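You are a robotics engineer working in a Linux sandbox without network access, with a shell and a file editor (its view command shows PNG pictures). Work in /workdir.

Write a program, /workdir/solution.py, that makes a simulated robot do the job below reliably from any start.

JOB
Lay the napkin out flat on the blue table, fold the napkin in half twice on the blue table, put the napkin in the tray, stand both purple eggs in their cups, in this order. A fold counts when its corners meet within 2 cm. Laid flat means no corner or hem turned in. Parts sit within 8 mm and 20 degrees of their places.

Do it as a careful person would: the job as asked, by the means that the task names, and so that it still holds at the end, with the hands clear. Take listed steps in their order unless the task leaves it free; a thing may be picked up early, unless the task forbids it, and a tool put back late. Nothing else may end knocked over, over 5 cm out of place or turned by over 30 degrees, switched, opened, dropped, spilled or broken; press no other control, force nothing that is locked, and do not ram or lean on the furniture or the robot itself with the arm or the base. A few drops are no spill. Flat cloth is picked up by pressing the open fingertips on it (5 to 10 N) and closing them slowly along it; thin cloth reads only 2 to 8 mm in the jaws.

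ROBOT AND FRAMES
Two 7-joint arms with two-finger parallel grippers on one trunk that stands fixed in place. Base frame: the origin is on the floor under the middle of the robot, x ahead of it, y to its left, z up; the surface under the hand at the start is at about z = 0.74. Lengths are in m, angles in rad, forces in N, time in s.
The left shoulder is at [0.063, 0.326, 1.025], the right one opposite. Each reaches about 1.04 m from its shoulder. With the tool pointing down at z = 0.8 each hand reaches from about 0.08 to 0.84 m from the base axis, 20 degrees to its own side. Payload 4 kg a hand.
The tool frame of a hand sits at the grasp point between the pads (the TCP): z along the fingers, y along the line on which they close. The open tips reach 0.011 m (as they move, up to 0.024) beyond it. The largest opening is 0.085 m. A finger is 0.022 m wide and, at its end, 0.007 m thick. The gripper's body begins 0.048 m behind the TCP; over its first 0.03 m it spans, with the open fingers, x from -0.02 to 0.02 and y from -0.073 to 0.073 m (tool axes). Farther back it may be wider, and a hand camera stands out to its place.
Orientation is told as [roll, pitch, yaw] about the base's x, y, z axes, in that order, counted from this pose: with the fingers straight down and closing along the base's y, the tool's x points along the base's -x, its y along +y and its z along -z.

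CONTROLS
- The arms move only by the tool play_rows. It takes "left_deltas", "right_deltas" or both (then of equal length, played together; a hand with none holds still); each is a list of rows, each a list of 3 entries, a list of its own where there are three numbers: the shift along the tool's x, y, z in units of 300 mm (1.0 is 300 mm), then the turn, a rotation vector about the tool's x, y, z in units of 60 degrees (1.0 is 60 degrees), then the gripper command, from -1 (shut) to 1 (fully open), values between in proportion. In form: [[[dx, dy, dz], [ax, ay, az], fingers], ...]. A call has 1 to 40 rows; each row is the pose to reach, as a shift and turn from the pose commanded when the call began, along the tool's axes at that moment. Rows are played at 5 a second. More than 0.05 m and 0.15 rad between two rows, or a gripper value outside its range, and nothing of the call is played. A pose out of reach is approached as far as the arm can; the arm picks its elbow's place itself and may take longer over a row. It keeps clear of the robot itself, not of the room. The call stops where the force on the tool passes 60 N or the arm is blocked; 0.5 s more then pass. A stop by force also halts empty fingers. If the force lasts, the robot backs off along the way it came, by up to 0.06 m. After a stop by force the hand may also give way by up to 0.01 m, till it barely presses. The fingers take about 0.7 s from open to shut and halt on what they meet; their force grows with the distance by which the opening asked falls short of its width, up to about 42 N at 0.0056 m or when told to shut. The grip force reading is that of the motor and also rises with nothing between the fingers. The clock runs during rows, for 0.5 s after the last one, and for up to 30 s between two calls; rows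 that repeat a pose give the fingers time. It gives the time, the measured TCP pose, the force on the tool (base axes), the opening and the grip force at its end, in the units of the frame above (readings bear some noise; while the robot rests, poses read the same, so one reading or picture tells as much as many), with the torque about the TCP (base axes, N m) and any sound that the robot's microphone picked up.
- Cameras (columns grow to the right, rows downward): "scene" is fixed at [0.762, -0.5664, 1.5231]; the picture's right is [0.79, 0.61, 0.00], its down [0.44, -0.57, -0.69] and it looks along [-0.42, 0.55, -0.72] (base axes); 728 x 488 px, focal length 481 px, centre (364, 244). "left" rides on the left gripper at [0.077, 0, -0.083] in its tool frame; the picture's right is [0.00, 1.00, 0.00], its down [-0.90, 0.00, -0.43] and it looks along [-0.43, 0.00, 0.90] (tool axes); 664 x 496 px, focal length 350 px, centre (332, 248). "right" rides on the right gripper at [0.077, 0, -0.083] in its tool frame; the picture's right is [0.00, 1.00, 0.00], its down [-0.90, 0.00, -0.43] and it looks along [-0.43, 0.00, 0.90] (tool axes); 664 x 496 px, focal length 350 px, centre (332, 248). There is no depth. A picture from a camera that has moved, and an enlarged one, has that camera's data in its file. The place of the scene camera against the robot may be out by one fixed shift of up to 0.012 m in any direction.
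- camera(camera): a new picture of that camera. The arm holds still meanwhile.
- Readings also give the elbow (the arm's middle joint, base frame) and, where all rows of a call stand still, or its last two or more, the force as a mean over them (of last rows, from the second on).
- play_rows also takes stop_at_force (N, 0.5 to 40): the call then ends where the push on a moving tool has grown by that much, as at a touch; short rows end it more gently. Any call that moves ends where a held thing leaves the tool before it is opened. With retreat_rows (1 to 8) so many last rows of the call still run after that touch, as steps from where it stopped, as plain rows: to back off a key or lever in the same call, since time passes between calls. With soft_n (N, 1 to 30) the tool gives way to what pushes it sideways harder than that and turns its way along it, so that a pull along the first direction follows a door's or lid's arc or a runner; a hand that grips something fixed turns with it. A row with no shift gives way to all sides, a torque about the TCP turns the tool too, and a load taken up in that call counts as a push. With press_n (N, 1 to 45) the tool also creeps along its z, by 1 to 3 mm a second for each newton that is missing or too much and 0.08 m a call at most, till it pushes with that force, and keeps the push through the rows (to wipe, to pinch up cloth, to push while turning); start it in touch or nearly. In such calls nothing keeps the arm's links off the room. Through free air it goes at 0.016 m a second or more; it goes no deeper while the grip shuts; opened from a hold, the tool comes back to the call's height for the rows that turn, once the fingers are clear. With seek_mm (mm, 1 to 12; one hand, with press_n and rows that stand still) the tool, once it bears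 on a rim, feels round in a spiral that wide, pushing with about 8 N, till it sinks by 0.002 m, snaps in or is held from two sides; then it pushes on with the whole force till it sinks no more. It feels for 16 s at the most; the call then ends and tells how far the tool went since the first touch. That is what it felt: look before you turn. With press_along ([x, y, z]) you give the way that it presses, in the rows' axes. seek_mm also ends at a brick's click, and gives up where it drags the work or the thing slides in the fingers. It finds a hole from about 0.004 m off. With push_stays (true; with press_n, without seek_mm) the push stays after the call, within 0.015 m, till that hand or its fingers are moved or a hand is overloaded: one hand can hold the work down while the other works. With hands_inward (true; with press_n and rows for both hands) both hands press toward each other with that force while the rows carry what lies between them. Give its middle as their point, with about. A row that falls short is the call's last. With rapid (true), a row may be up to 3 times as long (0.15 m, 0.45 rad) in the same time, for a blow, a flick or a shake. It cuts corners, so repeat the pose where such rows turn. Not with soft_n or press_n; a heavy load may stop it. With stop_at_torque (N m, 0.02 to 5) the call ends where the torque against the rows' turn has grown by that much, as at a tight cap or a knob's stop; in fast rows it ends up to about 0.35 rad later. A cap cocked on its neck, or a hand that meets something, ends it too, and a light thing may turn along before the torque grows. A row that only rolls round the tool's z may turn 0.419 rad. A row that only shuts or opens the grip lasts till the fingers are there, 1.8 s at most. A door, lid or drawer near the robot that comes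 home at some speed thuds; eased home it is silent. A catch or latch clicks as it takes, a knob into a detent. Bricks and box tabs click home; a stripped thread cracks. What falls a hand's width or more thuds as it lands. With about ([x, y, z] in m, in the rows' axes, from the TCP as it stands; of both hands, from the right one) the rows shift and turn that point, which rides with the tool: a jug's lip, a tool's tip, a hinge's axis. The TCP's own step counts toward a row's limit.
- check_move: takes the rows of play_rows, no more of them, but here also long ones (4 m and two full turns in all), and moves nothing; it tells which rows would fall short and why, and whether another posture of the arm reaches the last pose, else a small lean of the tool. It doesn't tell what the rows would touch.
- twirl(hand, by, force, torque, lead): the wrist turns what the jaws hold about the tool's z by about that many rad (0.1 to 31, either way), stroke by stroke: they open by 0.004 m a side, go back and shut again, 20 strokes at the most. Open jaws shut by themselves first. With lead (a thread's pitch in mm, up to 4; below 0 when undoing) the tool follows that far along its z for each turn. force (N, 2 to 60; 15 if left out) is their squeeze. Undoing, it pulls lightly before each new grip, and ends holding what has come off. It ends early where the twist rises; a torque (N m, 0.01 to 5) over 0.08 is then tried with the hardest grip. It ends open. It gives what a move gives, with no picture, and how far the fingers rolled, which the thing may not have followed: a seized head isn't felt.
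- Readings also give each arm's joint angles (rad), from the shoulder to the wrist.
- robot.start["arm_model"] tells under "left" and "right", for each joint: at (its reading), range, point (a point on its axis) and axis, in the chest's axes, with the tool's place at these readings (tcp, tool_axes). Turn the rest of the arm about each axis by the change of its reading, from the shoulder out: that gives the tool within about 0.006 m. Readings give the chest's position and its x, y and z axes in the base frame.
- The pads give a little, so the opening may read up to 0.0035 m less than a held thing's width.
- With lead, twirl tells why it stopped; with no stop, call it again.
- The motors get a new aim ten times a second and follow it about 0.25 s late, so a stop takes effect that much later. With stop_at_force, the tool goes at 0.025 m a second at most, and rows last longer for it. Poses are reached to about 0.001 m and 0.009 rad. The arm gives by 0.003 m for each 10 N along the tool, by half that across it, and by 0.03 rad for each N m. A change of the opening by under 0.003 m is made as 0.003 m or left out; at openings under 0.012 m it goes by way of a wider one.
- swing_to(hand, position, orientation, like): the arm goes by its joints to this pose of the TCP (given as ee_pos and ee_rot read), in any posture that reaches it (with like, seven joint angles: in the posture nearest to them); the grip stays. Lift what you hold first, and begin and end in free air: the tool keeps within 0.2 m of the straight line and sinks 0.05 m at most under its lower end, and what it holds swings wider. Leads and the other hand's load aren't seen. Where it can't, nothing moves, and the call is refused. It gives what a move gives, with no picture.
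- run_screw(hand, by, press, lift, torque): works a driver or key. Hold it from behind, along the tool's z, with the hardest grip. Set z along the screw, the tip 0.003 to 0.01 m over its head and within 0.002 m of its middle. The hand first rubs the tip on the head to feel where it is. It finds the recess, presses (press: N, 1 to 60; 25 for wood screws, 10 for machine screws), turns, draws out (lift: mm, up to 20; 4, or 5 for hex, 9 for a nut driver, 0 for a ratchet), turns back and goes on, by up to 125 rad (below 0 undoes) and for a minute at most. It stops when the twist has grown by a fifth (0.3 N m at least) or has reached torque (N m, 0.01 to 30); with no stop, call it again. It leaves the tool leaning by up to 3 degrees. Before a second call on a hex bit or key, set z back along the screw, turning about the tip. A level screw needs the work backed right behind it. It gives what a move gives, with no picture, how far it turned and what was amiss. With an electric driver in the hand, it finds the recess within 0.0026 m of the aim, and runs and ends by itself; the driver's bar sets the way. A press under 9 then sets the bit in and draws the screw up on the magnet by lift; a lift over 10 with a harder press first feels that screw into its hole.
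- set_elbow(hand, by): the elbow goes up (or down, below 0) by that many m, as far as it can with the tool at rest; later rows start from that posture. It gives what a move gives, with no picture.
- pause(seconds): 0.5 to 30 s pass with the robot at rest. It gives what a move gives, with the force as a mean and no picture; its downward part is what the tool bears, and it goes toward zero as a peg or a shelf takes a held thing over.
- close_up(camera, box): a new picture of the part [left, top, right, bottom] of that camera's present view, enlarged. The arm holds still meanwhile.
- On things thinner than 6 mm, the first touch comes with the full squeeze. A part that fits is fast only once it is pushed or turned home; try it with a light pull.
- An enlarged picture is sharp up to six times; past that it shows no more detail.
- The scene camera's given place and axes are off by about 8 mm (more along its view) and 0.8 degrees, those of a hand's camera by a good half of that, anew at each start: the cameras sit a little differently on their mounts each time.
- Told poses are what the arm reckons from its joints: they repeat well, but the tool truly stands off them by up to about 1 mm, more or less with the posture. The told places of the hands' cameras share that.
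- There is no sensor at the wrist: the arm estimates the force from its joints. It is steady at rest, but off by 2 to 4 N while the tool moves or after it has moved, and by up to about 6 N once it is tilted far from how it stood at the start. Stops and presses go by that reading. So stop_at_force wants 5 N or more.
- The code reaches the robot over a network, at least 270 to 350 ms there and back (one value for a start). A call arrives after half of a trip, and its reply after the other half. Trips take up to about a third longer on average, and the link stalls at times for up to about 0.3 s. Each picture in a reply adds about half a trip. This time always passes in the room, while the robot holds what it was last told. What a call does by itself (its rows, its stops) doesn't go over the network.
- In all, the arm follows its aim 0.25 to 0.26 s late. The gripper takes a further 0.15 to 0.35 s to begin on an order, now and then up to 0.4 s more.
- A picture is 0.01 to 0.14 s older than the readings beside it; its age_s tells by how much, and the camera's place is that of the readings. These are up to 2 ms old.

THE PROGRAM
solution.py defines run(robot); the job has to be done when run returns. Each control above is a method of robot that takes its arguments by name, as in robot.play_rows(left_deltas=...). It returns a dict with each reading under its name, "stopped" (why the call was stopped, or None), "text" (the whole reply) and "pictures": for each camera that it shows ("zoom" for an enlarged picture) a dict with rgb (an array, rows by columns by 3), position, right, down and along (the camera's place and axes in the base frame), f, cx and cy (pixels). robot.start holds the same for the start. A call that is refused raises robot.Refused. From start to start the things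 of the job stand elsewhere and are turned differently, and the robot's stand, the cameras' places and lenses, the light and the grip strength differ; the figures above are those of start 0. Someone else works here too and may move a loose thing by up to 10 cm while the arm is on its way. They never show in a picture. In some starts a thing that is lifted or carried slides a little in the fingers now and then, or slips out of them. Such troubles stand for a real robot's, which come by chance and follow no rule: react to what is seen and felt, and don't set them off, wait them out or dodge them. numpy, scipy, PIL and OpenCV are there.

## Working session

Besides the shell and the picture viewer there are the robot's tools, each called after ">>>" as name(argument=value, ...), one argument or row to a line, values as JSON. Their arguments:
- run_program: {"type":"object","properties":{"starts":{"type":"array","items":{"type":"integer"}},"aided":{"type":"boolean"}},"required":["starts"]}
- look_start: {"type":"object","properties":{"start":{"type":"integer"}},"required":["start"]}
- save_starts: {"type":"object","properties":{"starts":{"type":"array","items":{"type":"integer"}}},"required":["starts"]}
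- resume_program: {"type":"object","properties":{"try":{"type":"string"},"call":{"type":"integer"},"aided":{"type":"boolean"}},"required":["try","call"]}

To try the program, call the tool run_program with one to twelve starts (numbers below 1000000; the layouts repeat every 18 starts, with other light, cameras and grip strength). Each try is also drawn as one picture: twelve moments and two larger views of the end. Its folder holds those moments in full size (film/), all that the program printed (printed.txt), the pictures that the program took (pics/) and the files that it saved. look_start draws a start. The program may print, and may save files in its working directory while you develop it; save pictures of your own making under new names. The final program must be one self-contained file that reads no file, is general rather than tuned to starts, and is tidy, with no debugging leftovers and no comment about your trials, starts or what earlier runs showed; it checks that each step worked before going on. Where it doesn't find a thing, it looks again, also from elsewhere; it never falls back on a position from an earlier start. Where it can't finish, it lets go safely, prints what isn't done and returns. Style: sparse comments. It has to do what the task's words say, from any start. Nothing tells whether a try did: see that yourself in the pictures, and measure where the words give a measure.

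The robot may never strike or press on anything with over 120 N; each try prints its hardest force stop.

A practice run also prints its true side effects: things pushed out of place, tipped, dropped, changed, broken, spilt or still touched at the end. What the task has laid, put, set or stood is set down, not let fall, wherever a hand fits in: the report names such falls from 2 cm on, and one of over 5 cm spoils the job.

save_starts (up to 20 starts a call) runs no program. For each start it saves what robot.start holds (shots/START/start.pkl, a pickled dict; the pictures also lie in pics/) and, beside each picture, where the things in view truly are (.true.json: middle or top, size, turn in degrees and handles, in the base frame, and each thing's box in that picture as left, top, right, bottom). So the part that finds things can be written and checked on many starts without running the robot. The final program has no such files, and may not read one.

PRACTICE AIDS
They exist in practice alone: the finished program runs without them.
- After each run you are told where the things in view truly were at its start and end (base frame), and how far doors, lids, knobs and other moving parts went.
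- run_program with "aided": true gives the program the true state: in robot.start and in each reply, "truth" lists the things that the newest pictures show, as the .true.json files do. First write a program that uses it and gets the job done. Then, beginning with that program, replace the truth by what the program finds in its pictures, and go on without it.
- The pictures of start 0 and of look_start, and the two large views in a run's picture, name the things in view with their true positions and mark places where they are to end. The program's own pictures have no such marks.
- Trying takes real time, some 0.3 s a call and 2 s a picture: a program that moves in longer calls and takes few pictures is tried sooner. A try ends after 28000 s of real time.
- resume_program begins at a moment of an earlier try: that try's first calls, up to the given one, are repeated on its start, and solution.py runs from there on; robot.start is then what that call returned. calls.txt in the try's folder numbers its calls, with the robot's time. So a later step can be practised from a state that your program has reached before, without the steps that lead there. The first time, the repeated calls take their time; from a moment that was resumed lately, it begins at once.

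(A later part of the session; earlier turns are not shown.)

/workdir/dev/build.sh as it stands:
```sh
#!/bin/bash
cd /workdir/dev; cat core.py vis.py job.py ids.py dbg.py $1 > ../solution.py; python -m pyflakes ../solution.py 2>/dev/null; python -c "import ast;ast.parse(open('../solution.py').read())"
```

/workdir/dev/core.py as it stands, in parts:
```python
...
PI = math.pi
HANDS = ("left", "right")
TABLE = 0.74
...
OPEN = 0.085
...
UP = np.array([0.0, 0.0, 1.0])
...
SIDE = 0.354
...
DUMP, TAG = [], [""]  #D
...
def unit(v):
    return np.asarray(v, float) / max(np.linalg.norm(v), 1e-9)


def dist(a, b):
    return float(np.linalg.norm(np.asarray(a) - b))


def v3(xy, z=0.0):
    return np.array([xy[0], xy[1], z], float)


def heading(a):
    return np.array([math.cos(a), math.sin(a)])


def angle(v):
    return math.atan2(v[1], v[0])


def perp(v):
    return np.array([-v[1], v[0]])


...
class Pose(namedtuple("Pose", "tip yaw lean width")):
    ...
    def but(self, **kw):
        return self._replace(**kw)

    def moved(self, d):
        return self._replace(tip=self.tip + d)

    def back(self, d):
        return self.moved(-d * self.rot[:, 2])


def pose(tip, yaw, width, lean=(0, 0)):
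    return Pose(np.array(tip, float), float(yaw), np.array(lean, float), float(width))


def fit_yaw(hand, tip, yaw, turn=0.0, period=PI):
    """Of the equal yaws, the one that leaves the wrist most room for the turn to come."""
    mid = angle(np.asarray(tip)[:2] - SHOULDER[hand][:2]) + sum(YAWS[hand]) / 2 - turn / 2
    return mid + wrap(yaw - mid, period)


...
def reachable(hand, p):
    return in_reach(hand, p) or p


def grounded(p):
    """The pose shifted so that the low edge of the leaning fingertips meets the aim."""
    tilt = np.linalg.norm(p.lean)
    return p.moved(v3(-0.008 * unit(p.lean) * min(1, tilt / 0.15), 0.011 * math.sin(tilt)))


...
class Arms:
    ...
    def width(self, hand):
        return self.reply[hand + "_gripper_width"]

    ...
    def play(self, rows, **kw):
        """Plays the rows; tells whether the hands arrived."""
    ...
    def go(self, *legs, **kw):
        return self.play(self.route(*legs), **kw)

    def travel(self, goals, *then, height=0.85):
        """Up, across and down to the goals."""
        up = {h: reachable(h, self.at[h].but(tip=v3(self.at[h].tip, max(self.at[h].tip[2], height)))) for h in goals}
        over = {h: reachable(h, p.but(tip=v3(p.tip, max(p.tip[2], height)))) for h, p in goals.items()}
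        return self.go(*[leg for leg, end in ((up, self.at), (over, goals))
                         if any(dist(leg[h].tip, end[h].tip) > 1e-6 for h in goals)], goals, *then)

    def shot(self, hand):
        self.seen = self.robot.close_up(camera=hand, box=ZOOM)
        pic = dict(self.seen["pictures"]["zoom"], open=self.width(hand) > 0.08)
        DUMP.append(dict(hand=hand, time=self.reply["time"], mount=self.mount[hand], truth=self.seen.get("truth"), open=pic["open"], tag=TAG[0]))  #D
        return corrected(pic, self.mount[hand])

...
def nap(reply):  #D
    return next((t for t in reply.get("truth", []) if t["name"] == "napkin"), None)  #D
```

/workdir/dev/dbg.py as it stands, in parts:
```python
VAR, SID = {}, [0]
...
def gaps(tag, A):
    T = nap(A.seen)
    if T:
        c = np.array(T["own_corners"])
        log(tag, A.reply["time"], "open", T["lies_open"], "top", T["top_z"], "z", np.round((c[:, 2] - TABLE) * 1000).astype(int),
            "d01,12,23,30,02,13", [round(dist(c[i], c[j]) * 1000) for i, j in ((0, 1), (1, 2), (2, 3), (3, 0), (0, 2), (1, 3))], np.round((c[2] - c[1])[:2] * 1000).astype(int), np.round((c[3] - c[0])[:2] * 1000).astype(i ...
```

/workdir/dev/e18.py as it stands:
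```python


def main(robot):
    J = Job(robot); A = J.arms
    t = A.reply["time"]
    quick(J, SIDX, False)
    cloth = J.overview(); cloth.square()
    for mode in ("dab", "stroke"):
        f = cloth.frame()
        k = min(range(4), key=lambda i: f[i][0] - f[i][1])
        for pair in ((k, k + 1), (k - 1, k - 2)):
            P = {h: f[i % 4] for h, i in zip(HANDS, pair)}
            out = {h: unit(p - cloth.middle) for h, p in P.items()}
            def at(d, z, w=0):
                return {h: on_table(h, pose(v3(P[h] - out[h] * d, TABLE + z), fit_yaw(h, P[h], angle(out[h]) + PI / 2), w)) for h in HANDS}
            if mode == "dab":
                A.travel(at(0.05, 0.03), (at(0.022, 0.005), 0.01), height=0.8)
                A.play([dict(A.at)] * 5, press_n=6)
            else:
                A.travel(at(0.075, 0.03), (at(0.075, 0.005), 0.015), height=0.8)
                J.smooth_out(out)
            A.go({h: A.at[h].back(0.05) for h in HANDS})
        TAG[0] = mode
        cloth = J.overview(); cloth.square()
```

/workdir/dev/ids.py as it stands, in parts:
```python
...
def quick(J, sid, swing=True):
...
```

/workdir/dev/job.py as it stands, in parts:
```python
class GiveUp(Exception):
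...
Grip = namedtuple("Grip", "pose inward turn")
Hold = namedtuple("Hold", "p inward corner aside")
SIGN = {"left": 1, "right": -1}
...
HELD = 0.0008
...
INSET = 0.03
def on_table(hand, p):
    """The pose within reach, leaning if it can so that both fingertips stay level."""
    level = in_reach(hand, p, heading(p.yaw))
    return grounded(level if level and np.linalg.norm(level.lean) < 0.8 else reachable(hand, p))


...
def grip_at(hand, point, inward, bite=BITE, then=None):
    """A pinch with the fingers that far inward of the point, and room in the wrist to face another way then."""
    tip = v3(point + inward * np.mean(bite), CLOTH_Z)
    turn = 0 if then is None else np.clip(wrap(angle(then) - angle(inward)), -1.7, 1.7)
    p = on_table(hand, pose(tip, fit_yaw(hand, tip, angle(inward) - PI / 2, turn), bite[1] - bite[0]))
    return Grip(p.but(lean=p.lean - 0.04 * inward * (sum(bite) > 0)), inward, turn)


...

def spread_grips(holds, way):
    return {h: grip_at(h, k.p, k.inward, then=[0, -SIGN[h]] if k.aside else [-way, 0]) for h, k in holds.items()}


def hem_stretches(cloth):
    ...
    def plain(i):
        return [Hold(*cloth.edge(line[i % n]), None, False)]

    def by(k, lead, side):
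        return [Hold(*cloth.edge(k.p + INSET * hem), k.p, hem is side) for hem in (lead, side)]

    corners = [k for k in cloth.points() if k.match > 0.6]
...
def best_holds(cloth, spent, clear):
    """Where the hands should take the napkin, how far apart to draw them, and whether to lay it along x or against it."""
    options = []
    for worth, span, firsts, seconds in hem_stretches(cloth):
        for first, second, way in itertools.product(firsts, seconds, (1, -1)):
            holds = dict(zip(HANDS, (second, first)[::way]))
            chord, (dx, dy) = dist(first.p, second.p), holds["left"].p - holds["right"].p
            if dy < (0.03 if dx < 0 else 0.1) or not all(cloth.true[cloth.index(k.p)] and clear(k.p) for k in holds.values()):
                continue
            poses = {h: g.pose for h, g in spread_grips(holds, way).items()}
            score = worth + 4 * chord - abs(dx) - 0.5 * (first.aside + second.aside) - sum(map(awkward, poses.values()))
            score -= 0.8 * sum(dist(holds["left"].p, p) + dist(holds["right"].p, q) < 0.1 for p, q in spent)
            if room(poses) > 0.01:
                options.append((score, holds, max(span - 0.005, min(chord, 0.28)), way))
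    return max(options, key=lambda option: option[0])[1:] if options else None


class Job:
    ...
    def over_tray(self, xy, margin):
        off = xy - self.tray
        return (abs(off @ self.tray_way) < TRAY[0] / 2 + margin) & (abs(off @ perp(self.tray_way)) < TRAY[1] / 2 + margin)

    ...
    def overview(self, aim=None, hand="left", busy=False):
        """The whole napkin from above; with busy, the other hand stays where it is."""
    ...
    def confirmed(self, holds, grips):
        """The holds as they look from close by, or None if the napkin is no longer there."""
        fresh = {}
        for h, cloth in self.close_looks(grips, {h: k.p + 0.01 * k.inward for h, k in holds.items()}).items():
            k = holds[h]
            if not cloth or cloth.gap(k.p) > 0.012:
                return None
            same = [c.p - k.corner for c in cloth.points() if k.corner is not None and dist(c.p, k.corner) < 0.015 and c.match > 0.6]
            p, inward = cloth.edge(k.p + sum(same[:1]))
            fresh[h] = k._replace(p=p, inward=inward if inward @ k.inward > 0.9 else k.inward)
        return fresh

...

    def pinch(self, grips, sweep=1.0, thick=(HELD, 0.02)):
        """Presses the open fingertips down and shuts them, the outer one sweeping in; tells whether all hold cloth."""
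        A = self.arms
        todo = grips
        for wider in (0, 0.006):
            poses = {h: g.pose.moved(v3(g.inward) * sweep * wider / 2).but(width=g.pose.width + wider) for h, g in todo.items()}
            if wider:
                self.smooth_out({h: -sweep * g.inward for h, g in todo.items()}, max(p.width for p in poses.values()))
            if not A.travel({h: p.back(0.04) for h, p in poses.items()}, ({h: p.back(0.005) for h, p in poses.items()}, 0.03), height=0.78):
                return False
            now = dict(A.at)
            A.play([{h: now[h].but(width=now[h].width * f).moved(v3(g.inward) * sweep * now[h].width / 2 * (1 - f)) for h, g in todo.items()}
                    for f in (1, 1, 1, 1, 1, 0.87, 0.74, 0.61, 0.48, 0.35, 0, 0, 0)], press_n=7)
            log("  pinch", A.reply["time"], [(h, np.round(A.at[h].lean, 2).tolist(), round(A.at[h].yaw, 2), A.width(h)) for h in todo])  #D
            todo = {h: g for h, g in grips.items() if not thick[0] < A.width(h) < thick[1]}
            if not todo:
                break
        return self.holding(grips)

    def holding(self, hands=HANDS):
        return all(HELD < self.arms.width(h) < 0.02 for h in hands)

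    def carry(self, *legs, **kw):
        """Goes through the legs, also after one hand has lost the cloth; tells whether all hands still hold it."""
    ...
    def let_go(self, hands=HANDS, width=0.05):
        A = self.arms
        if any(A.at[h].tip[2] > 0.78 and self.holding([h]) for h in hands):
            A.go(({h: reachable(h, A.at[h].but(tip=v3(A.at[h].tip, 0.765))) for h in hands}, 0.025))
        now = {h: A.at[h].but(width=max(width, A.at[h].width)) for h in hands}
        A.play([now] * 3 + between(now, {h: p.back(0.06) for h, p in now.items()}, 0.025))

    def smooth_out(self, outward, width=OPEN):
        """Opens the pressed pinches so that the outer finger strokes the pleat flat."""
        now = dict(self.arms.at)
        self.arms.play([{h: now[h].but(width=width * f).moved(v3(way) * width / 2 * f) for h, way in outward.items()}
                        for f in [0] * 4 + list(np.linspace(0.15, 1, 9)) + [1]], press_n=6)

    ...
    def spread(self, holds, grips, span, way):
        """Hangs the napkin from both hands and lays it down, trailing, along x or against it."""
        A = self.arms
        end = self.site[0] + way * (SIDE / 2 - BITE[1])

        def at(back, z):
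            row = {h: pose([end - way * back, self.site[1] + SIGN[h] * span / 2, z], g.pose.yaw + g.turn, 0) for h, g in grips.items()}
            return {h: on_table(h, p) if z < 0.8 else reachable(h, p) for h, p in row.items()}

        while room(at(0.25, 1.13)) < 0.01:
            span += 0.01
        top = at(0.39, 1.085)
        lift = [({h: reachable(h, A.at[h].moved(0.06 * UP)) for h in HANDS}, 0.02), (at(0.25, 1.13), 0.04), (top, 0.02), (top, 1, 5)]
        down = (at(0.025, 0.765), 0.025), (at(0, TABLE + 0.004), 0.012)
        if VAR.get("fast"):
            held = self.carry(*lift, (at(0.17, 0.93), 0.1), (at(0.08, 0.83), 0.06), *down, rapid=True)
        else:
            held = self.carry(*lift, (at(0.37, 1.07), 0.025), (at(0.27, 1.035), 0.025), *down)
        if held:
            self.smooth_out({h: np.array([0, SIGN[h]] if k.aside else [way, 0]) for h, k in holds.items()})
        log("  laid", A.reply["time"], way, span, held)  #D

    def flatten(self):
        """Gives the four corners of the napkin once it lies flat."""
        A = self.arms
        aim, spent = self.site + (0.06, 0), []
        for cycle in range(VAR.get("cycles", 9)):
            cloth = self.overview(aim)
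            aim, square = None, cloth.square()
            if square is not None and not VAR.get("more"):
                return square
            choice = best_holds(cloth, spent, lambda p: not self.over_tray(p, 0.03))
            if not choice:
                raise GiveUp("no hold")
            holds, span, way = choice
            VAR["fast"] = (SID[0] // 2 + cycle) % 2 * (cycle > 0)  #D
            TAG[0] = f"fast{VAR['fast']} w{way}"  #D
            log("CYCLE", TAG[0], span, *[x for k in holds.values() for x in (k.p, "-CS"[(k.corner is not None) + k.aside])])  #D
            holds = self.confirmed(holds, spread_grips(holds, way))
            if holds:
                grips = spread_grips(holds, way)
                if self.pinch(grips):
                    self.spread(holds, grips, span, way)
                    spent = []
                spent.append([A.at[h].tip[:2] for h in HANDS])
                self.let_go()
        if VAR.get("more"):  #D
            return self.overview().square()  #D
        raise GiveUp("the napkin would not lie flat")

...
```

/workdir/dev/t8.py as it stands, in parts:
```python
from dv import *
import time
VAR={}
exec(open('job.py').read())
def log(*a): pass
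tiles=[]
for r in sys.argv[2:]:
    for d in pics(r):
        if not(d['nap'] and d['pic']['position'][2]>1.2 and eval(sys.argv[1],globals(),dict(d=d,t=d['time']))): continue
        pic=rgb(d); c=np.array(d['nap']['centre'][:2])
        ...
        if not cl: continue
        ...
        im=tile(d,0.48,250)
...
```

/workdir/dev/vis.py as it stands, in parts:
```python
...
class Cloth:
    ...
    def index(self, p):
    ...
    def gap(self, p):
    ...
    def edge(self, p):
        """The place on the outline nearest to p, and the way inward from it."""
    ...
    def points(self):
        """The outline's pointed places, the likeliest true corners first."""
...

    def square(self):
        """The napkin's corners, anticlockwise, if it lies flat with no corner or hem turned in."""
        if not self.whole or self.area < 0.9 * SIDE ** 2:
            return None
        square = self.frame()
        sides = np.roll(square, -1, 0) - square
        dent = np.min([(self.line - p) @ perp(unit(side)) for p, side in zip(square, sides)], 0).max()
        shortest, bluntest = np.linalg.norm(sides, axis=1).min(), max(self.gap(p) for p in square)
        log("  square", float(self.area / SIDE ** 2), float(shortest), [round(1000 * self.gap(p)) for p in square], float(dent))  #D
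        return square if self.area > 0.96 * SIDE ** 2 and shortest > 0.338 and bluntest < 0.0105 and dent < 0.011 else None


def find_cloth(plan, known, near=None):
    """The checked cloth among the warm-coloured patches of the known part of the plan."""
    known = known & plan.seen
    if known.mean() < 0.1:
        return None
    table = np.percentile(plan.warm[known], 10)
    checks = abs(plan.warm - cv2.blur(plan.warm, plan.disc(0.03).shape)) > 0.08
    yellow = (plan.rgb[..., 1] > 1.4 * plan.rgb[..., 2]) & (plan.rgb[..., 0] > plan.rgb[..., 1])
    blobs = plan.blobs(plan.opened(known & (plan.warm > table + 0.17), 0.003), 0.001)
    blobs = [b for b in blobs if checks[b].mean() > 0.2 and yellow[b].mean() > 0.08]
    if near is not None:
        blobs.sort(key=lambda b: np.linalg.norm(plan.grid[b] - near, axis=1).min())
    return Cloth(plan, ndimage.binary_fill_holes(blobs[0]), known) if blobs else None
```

>>> resume_program(
  try="034_start4",
  call=37,
  aided=true,
)

```text
start 4: the program ran to its end; ended at 177 s after 20 calls; force stops 0; side effects: none; picture: runs/035_start4/film.png
truly, at the start (base frame, m): napkin middle [0.582, 0.204, 0.757], its own corners [[0.572, 0.151, 0.74], [0.495, 0.159, 0.745], [0.527, 0.286, 0.742], [0.756, 0.202, 0.743]], 34% lying open; blue table top [0.647, 0.248, 0.74], turned 90.0 degrees; breakfast tray top [0.502, -0.23, 0.745], turned -90.0 degrees; purple egg middle [0.715, -0.438, 0.761], turned 69.0 degrees; purple egg middle [0.542, -0.405, 0.775], turned 88.0 degrees; green iced cake middle [0.467, 0.45, 0.752], turned -175.0 degrees; drying stand middle [0.508, -0.404, 0.747], turned 178.0 degrees; pink cake box right side middle [0.5, 0.542, 0.741], turned to 0.0 degrees (shut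 90.0, open 0.0)
truly, at the end (base frame, m): napkin middle [0.529, 0.133, 0.741], its own corners [[0.361, -0.051, 0.75], [0.343, 0.301, 0.742], [0.696, 0.318, 0.752], [0.712, -0.022, 0.744]], 99% lying open; blue table top [0.647, 0.248, 0.74], turned 90.0 degrees; breakfast tray top [0.502, -0.23, 0.745], turned -90.0 degrees; purple egg middle [0.715, -0.438, 0.761], turned 69.0 degrees; purple egg middle [0.542, -0.405, 0.775], turned 88.0 degrees; tray middle [0.502, -0.23, 0.75], turned -90.0 degrees; drying stand middle [0.508, -0.404, 0.747], turned 178.0 degrees; double egg cup middle [0.625, -0.23, 0.76], turned 90.0 degrees
truly, parts that move: pink cake box right side turns from 90 (shut) to 0 (open) degrees: 0 at the start, 0 to 0 on the way, 0 at the end; pink cake box right front ear turns from 90 (shut) to 0 (open) degrees: -0 at the start, -0 to -0 on the way, -0 at the end; pink cake box right back ear turns from 90 (shut) to 0 (open) degrees: 0 at the start, 0 to 0 on the way, 0 at the end; pink cake box right lid wing turns from 90 (shut) to 0 (open) degrees: 0 at the start, 0 to 0 on the way, 0 at the end; pink cake box back wall turns from 90 (shut) to 0 (open) degrees: -0 at the start, -0 to -0 on the way, -0 at the end; pink cake box front wall turns from 90 (shut) to 0 (open) degrees: -0 at the start, -0 to -0 on the way, -0 at the end; pink cake box wall top turns from 90 (shut) to 0 (open) degrees: -0 at the start, -0 to -0 on the way, -0 at the end; pink cake box lid turns from 90 (shut) to 0 (open) degrees: -0 at the start, -0 to -0 on the way, -0 at the end
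```

```bash
cd /workdir/dev; sed 's/SIDX/8/' e18.py > x.py; ./build.sh x.py
```

```text
(no output)
```

>>> resume_program(
  try="034_start8",
  call=36,
  aided=true,
)

```text
start 8: the program ran to its end; ended at 177 s after 22 calls; force stops 0; side effects: none; picture: runs/036_start8/film.png
truly, at the start (base frame, m): napkin middle [0.644, 0.104, 0.758], its own corners [[0.614, 0.079, 0.741], [0.556, 0.111, 0.785], [0.623, 0.203, 0.741], [0.796, 0.065, 0.741]], 34% lying open; blue table top [0.647, 0.198, 0.74], turned 90.0 degrees; breakfast tray top [0.502, -0.28, 0.745], turned -90.0 degrees; purple egg middle [0.443, -0.467, 0.775], turned 90.0 degrees; purple egg middle [0.778, -0.415, 0.761], turned 90.0 degrees; green iced cake middle [0.467, 0.4, 0.752], turned -175.0 degrees; drying stand middle [0.477, -0.467, 0.747], turned -180.0 degrees
truly, at the end (base frame, m): napkin middle [0.477, 0.131, 0.741], its own corners [[0.297, -0.042, 0.75], [0.306, 0.305, 0.749], [0.656, 0.302, 0.745], [0.647, -0.046, 0.742]], 98% lying open; blue table top [0.647, 0.198, 0.74], turned 90.0 degrees; breakfast tray top [0.502, -0.28, 0.745], turned -90.0 degrees; purple egg middle [0.443, -0.467, 0.775], turned 90.0 degrees; purple egg middle [0.778, -0.415, 0.761], turned 90.0 degrees; tray middle [0.502, -0.28, 0.75], turned -90.0 degrees; drying stand middle [0.477, -0.467, 0.747], turned -180.0 degrees; double egg cup middle [0.625, -0.28, 0.76], turned 90.0 degrees
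truly, parts that move: pink cake box right front ear turns from 90 (shut) to 0 (open) degrees: -0 at the start, -0 to -0 on the way, -0 at the end; pink cake box right side turns from 90 (shut) to 0 (open) degrees: 0 at the start, 0 to 0 on the way, 0 at the end; pink cake box right back ear turns from 90 (shut) to 0 (open) degrees: 0 at the start, 0 to 0 on the way, 0 at the end; pink cake box right lid wing turns from 90 (shut) to 0 (open) degrees: 0 at the start, 0 to 0 on the way, 0 at the end; pink cake box back wall turns from 90 (shut) to 0 (open) degrees: -0 at the start, -0 to -0 on the way, -0 at the end; pink cake box lid turns from 90 (shut) to 0 (open) degrees: -0 at the start, -0 to -0 on the way, -0 at the end; pink cake box lid flap turns from 90 (shut) to 0 (open) degrees: 0 at the start, 0 to 0 on the way, 0 at the end; pink cake box inner wall turns from 90 (shut) to 0 (open) degrees: 0 at the start, 0 to 0 on the way, 0 at the end
```

```bash
cd /workdir/runs; for r in 03[56]_*; do echo == $r; grep -E "CRASH|Error|square|overview|!" $r/log.txt | sed -E 's/area.*//' | cut -c1-150; done; python ../dev/dv.py 3 0.42 400 "True" 03[56]_*
```

```text
== 035_start4
overview 124.8 0.96 top 0.759 [332, 352, 346, 332] z [15, 1, 19, 3] 
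  square 0.9714 0.3336 [1, 4, 9, 7] 0.007
overview 149.2 0.96 top 0.755 [346, 354, 351, 336] z [10, 1, 9, 14] 
  square 0.9835 0.3378 [1, 2, 3, 4] 0.0048
overview 176.0 0.99 top 0.752 [352, 353, 354, 340] z [10, 2, 12, 4] 
  square 1.0047 0.3466 [0, 0, 9, 2] 0.0071
== 036_start8
overview 121.8 0.97 top 0.759 [334, 340, 334, 350] z [19, 2, 9, 4] 
  square 0.9818 0.3454 [8, 10, 3, 4] 0.0115
overview 146.8 0.99 top 0.753 [349, 337, 348, 351] z [12, 1, 5, 3] 
  square 1.003 0.3505 [5, 1, 4, 8] 0.0105
overview 174.2 0.98 top 0.752 [350, 347, 350, 348] z [10, 9, 5, 2] 
overview 176.4 0.98 top 0.752 [350, 347, 350, 348] z [10, 9, 5, 2] 
```

```bash
cd /workdir/dev; python - <<'EOF'
s=open('job.py').read()
s=s.replace('"p inward corner aside"','"p inward corner slant"')
s=s.replace('''    return {h: grip_at(h, k.p, k.inward, then=[0, -SIGN[h]] if k.aside else [-way, 0]) for h, k in holds.items()}
''','''    return {h: grip_at(h, k.p, k.inward, then=-outward(h, k, way)) for h, k in holds.items()}
''').replace('''def spread_grips''','''def outward(hand, hold, way):
    """Which way the held edge faces once the napkin is laid."""
    return heading(hold.slant) * (way, SIGN[hand])


def spread_grips''')
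s=s.replace("None, False)","None, 0)")
s=s.replace('''        return [Hold(*cloth.edge(k.p + INSET * hem), k.p, hem is side) for hem in (lead, side)]
''','''        across = unit(lead + side)
        return [Hold(*cloth.edge(k.p + INSET * lead), k.p, 0), Hold(*cloth.edge(k.p + INSET * side), k.p, PI / 2),
                Hold(k.p + INSET * across, across, k.p, PI / 4)]
''')
s=s.replace("- 0.5 * (first.aside + second.aside)","- 0.5 * (bool(first.slant) + bool(second.slant))")
s=s.replace("options.append((score, holds, max(span - 0.005, min(chord, 0.28)), way))","options.append((score, holds, max(span - 0.005, min(chord, 0.26)) - 0.018 * (bool(first.slant) + bool(second.slant)), way))")
s=s.replace('''            if not cloth or cloth.gap(k.p) > 0.012:
                return None
            same = [c.p - k.corner for c in cloth.points() if k.corner is not None and dist(c.p, k.corner) < 0.015 and c.match > 0.6]
            p, inward = cloth.edge(k.p + sum(same[:1]))
            fresh[h] = k._replace(p=p, inward=inward if inward @ k.inward > 0.9 else k.inward)
''','''            if not cloth or cloth.gap(k.p if k.corner is None else k.corner) > 0.025:
                return None
            same = [c.p - k.corner for c in cloth.points() if k.corner is not None and dist(c.p, k.corner) < 0.02 and c.match > 0.6]
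            p = k.p + sum(same[:1])
            fresh[h] = k._replace(p=p if k.slant else cloth.edge(p)[0])
''')
i=s.index('    def pinch'); j=s.index('    def holding')
s=s[:i]+'''    def pinch(self, grips, tries, thick=(HELD, 0.02)):
        """Presses the open fingertips down and shuts them; tells whether all hold cloth.

        Each try says how much deeper the inner finger goes, and how far the outer one does the closing alone."""
        A = self.arms
        todo = grips
        for k, (deeper, sweep) in enumerate(tries):
            poses = {h: g.pose.moved(v3(g.inward) * deeper / 2).but(width=g.pose.width + deeper) for h, g in todo.items()}
            if k:
                self.stroke({h: -tries[k - 1][1] * g.inward for h, g in todo.items()}, max(p.width for p in poses.values()))
            if not A.travel({h: p.back(0.04) for h, p in poses.items()}, ({h: p.back(0.005) for h, p in poses.items()}, 0.03), height=0.78):
                return False
            now = dict(A.at)
            A.play([{h: now[h].but(width=now[h].width * f).moved(v3(g.inward) * sweep * now[h].width / 2 * (1 - f)) for h, g in todo.items()}
                    for f in (1, 1, 1, 1, 1, 0.87, 0.74, 0.61, 0.48, 0.35, 0, 0, 0)], press_n=7)
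            log("  pinch", A.reply["time"], [(h, np.round(A.at[h].lean, 2).tolist(), round(A.at[h].yaw, 2), A.width(h)) for h in todo])  #D
            todo = {h: g for h, g in grips.items() if not thick[0] < A.width(h) < thick[1]}
            if not todo:
                break
        return self.holding(grips)

'''+s[j:]
s=s.replace('''    def smooth_out(self, outward, width=OPEN):
        """Opens the pressed pinches so that the outer finger strokes the pleat flat."""
        now = dict(self.arms.at)
        self.arms.play([{h: now[h].but(width=width * f).moved(v3(way) * width / 2 * f) for h, way in outward.items()}
''','''    def stroke(self, ways, width=OPEN):
        """Presses the shut fingers down and opens them: one stays, the other strokes the cloth the given way."""
        now = dict(self.arms.at)
        self.arms.play([{h: now[h].but(width=width * f).moved(v3(way) * width / 2 * f) for h, way in ways.items()}
''')
s=s.replace('''        down = (at(0.025, 0.765), 0.025), (at(0, TABLE + 0.004), 0.012)
        if VAR.get("fast"):
            held = self.carry(*lift, (at(0.17, 0.93), 0.1), (at(0.08, 0.83), 0.06), *down, rapid=True)
        else:
            held = self.carry(*lift, (at(0.37, 1.07), 0.025), (at(0.27, 1.035), 0.025), *down)
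        if held:
            self.smooth_out({h: np.array([0, SIGN[h]] if k.aside else [way, 0]) for h, k in holds.items()})
''','''        lay = [(at(0.37, 1.07), 0.025), (at(0.27, 1.035), 0.025), (at(0.025, 0.765), 0.025), (at(0, TABLE + 0.004), 0.012)]
        held = self.carry(*lift, *lay)
        if held:
            self.stroke({h: outward(h, k, way) for h, k in holds.items()}, 0.06)
''')
i=s.index('    def flatten')
s=s[:i]+'''    def press_corners(self, cloth):
        """Pats each corner down, from within."""
        A = self.arms
        frame = cloth.frame()
        first = min(range(4), key=lambda i: frame[i] @ (1, -1))
        for pair in ((first, first + 1), (first - 1, first - 2)):
            corners = {h: frame[i % 4] for h, i in zip(HANDS, pair)}

            def at(within, z):
                return {h: on_table(h, pose(v3(p + unit(cloth.middle - p) * within, TABLE + z), fit_yaw(h, p, angle(cloth.middle - p) + PI / 2), 0))
                        for h, p in corners.items()}

            A.travel(at(0.065, 0.03), (at(0.045, 0.007), 0.012), (at(0.016, 0.004), 0.008), height=0.79)
            A.play([dict(A.at)] * 5, press_n=6)
            A.go({h: A.at[h].back(0.05) for h in HANDS})

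    def flatten(self):
        """Gives the four corners of the napkin once it lies flat."""
        A = self.arms
        aim, spent = self.site + (0.06, 0), []
        for _ in range(9):
            cloth = self.overview(aim)
            aim = None
            if cloth.flat(0.93, 0.325, 0.014, 0.018):
                self.press_corners(cloth)
                TAG[0] = "pressed"  #D
                cloth = self.overview()
                if cloth.flat(0.965, 0.338, 0.0105, 0.012):
                    return cloth.frame()
            choice = best_holds(cloth, spent, lambda p: not self.over_tray(p, 0.03))
            if not choice:
                raise GiveUp("no hold")
            holds, span, way = choice
            TAG[0] = f"w{way}"  #D
            log("CYCLE", TAG[0], span, *[x for k in holds.values() for x in (k.p, "-CDS"[(k.corner is not None) + round(k.slant / (PI / 4))])])  #D
            spent.append([k.p for k in holds.values()])
            holds = self.confirmed(holds, spread_grips(holds, way))
            if holds:
                grips = spread_grips(holds, way)
                if self.pinch(grips, [(0, 1), (0.02, 0), (0.035, 0)]):
                    self.spread(holds, grips, span, way)
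                    spent = [[A.at[h].tip[:2] for h in HANDS]]
                self.let_go()
        raise GiveUp("the napkin would not lie flat")

    # Folding

    def fold_once(self, square):
        """Lifts the napkin by its middle line, so that it hangs doubled, and lays it down aslant."""
        A = self.arms
        left = max(range(4), key=lambda i: square[i][1] + square[i - 1][1])
        grips = {}
        for h, i in (("left", left), ("right", left - 2)):
            hem, along = (square[i] + square[i - 1]) / 2, unit(square[i] - square[i - 1])
            grips[h] = grip_at(h, hem + 0.018 * perp(along), along, (-0.025, 0.025), heading(angle(along) + SLANT))
        if not self.pinch(grips, [(0, 0), (0.006, 0)], (HELD, 0.005)):
            return self.let_go()
        ends = [A.at[h].tip[:2] for h in HANDS]
        start, span, first = np.mean(ends, 0), dist(*ends) - 0.002, angle(ends[0] - ends[1])
        turn = PI / 2 + SLANT - first
        goal = self.site + (0.02, -0.02) - heading(SLANT) * SIDE / 4

        def at(middle, z, part=1.0):
            row = {h: pose(v3(middle + SIGN[h] * span / 2 * heading(first + turn * part), TABLE + z), g.pose.yaw + turn * part, 0) for h, g in grips.items()}
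            return {h: grounded(reachable(h, p)) for h, p in row.items()}

        def ahead(d, z):
            return at(goal + heading(SLANT) * d, z)

        over = goal + heading(SLANT) * (0.23 if VAR["glance"] else 0.2)
        lift = [(at(start, 0.19, 0), 0.025), *[(at(start + (over - start) * t, 0.19, t), 0.025) for t in (0.25, 0.5, 0.75, 1)], (at(over, 0.19), 1, 5)]
        glance = [(ahead(0.22, 0.165), 0.018), (ahead(0.15, 0.135), 0.018)] * VAR["glance"]
        self.carry(*lift, *glance, (ahead(0.03, 0.025), 0.018), (ahead(0, 0.01), 0.012))
        self.let_go(width=0.025)

    def fold_twice(self, cloth):
        """Turns the far end of the doubled napkin over onto its near end."""
        A = self.arms
        f = cloth.frame()
        i = min(range(4), key=lambda i: (f[i] + f[i - 1]) @ (-1, 1) + 10 * (dist(f[i], f[i - 1]) > 0.25))
        ends, goals = {"left": f[i], "right": f[i - 1]}, {"left": f[i - 3], "right": f[i - 2]}
        along = unit(goals["left"] - ends["left"])
        across = -perp(along)
        inset = {"left": VAR["inset"], "right": 0.016}
        lean = {"left": 0.05 + 3 * (VAR["inset"] - 0.017), "right": 0.33 + 3 * (VAR["inset"] - 0.017)}
        REF[:] = goals["left"], along, across  #D
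        corners("start", A)  #D

        def at(h, p, z, width=0.0, tilt=0.0):
            tip = v3(p - SIGN[h] * across * inset[h], TABLE + z)
            q = grounded(reachable(h, pose(tip, fit_yaw(h, p, angle(across) + PI, 0, 2 * PI), width, SIGN[h] * across * lean[h])))
            return q.but(lean=q.lean - along * tilt)

        def over(t, z):
            shift = 0.006 * across - 2 * 0.037 * along
            return {h: at(h, ends[h] + along * 0.038 + (goals[h] - ends[h] + shift) * t, z) for h in HANDS}

        grips = {h: Grip(at(h, ends[h] + along * 0.0165, 0.001, 0.043, 0.05), along, 0) for h in HANDS}
        if not self.pinch(grips, [(0, 1), (0.004, 1)], (0.0022, 0.006)):
            return self.let_go()
        arc = [(over(t, z), 0.025) for t, z in ((0.08, 0.04), (0.25, 0.09), (0.5, 0.11), (0.75, 0.085), (0.9, 0.045))]
        self.carry(*arc, (over(1, 0.01), 0.015))
        corners("carried", A, True)  #D
        A.play([{h: A.at[h].but(width=OPEN) for h in HANDS}] * 3)
        corners("opened", A, True)  #D
        down = {h: at(h, goals[h] - along * 0.06, 0.004, tilt=0.03) for h in HANDS}
        A.go(({h: A.at[h].moved(0.035 * UP) for h in HANDS}, 0.02), ({h: p.moved(0.04 * UP) for h, p in down.items()}, 0.02, 5), (down, 0.015))
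        self.stroke({h: along for h in HANDS})
        self.let_go()
        corners("swept", A, True)  #D


SLANT = 1.0
'''
open('job.py','w').write(s)
v=open('vis.py').read()
i=v.index('    def square(self):'); j=v.index('def find_cloth')
v=v[:i]+'''    def flat(self, share, side, blunt, dent):
        """Whether it shows that share of a square, with no shorter side, no blunter corner and no deeper dent."""
        if not self.whole or self.area < share * SIDE ** 2:
            return False
        frame = self.frame()
        sides = np.roll(frame, -1, 0) - frame
        within = np.min([(self.line - p) @ perp(unit(s)) for p, s in zip(frame, sides)], 0)
        log("  square", float(self.area / SIDE ** 2), float(np.linalg.norm(sides, axis=1).min()), [round(1000 * self.gap(p)) for p in frame], float(within.max()))  #D
        return np.linalg.norm(sides, axis=1).min() > side and max(map(self.gap, frame)) < blunt and within.max() < dent


'''+v[j:]
open('vis.py','w').write(v)
d=open('dbg.py').read()
d+='''

REF = []


def corners(tag, A, shoot=False, cam="left"):
    if shoot:
        TAG[0] = tag
        A.shot(cam)
    T = nap(A.seen)
    if T:
        c = np.array(T["own_corners"])
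        q = np.stack([(c[:, :2] - REF[0]) @ REF[1], (c[:, :2] - REF[0]) @ REF[2], c[:, 2] - TABLE], 1)
        log("  @" + tag, str(np.round(q * 1000).astype(int).tolist()).replace(" ", ""), round(1000 * max(dist(p, q) for p in c for q in c)),
            round(1000 * max(dist(p[:2], q[:2]) for p in c for q in c)), [A.width(h) for h in HANDS if A.width(h) < 0.02])
'''
open('dbg.py','w').write(d)
EOF
cat > m2.py <<'EOF'


def main(robot):
    J = Job(robot); A = J.arms
    VAR.update(glance=SID[0] % 2, inset=(0.017, 0.028)[SID[0] // 2 % 2])
    log(VAR)
    quick(J, SID[0])
    J.fold_once(J.flatten())
    TAG[0] = "fold1"
    cloth = J.overview()
    gaps("FOLD1", A)
    if 0.45 < cloth.area / SIDE ** 2 < 0.6:
        J.fold_twice(cloth)
        TAG[0] = "fold2"
        J.overview()
        gaps("FOLD2", A)
EOF
./build.sh m2.py; python t8.py "t<25" ../runs/034_start*
```

```text
Traceback (most recent call last):
  File "/workdir/dev/t8.py", line 14, in <module>
    d['tag']=f"{t:.1f}s"+(f" {ch[1]:.3f} {ch[2]}" if ch else '')+(' FLAT' if cl.square() is not None else '')
                                                                             ^^^^^^^^^
AttributeError: 'Cloth' object has no attribute 'square'
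```

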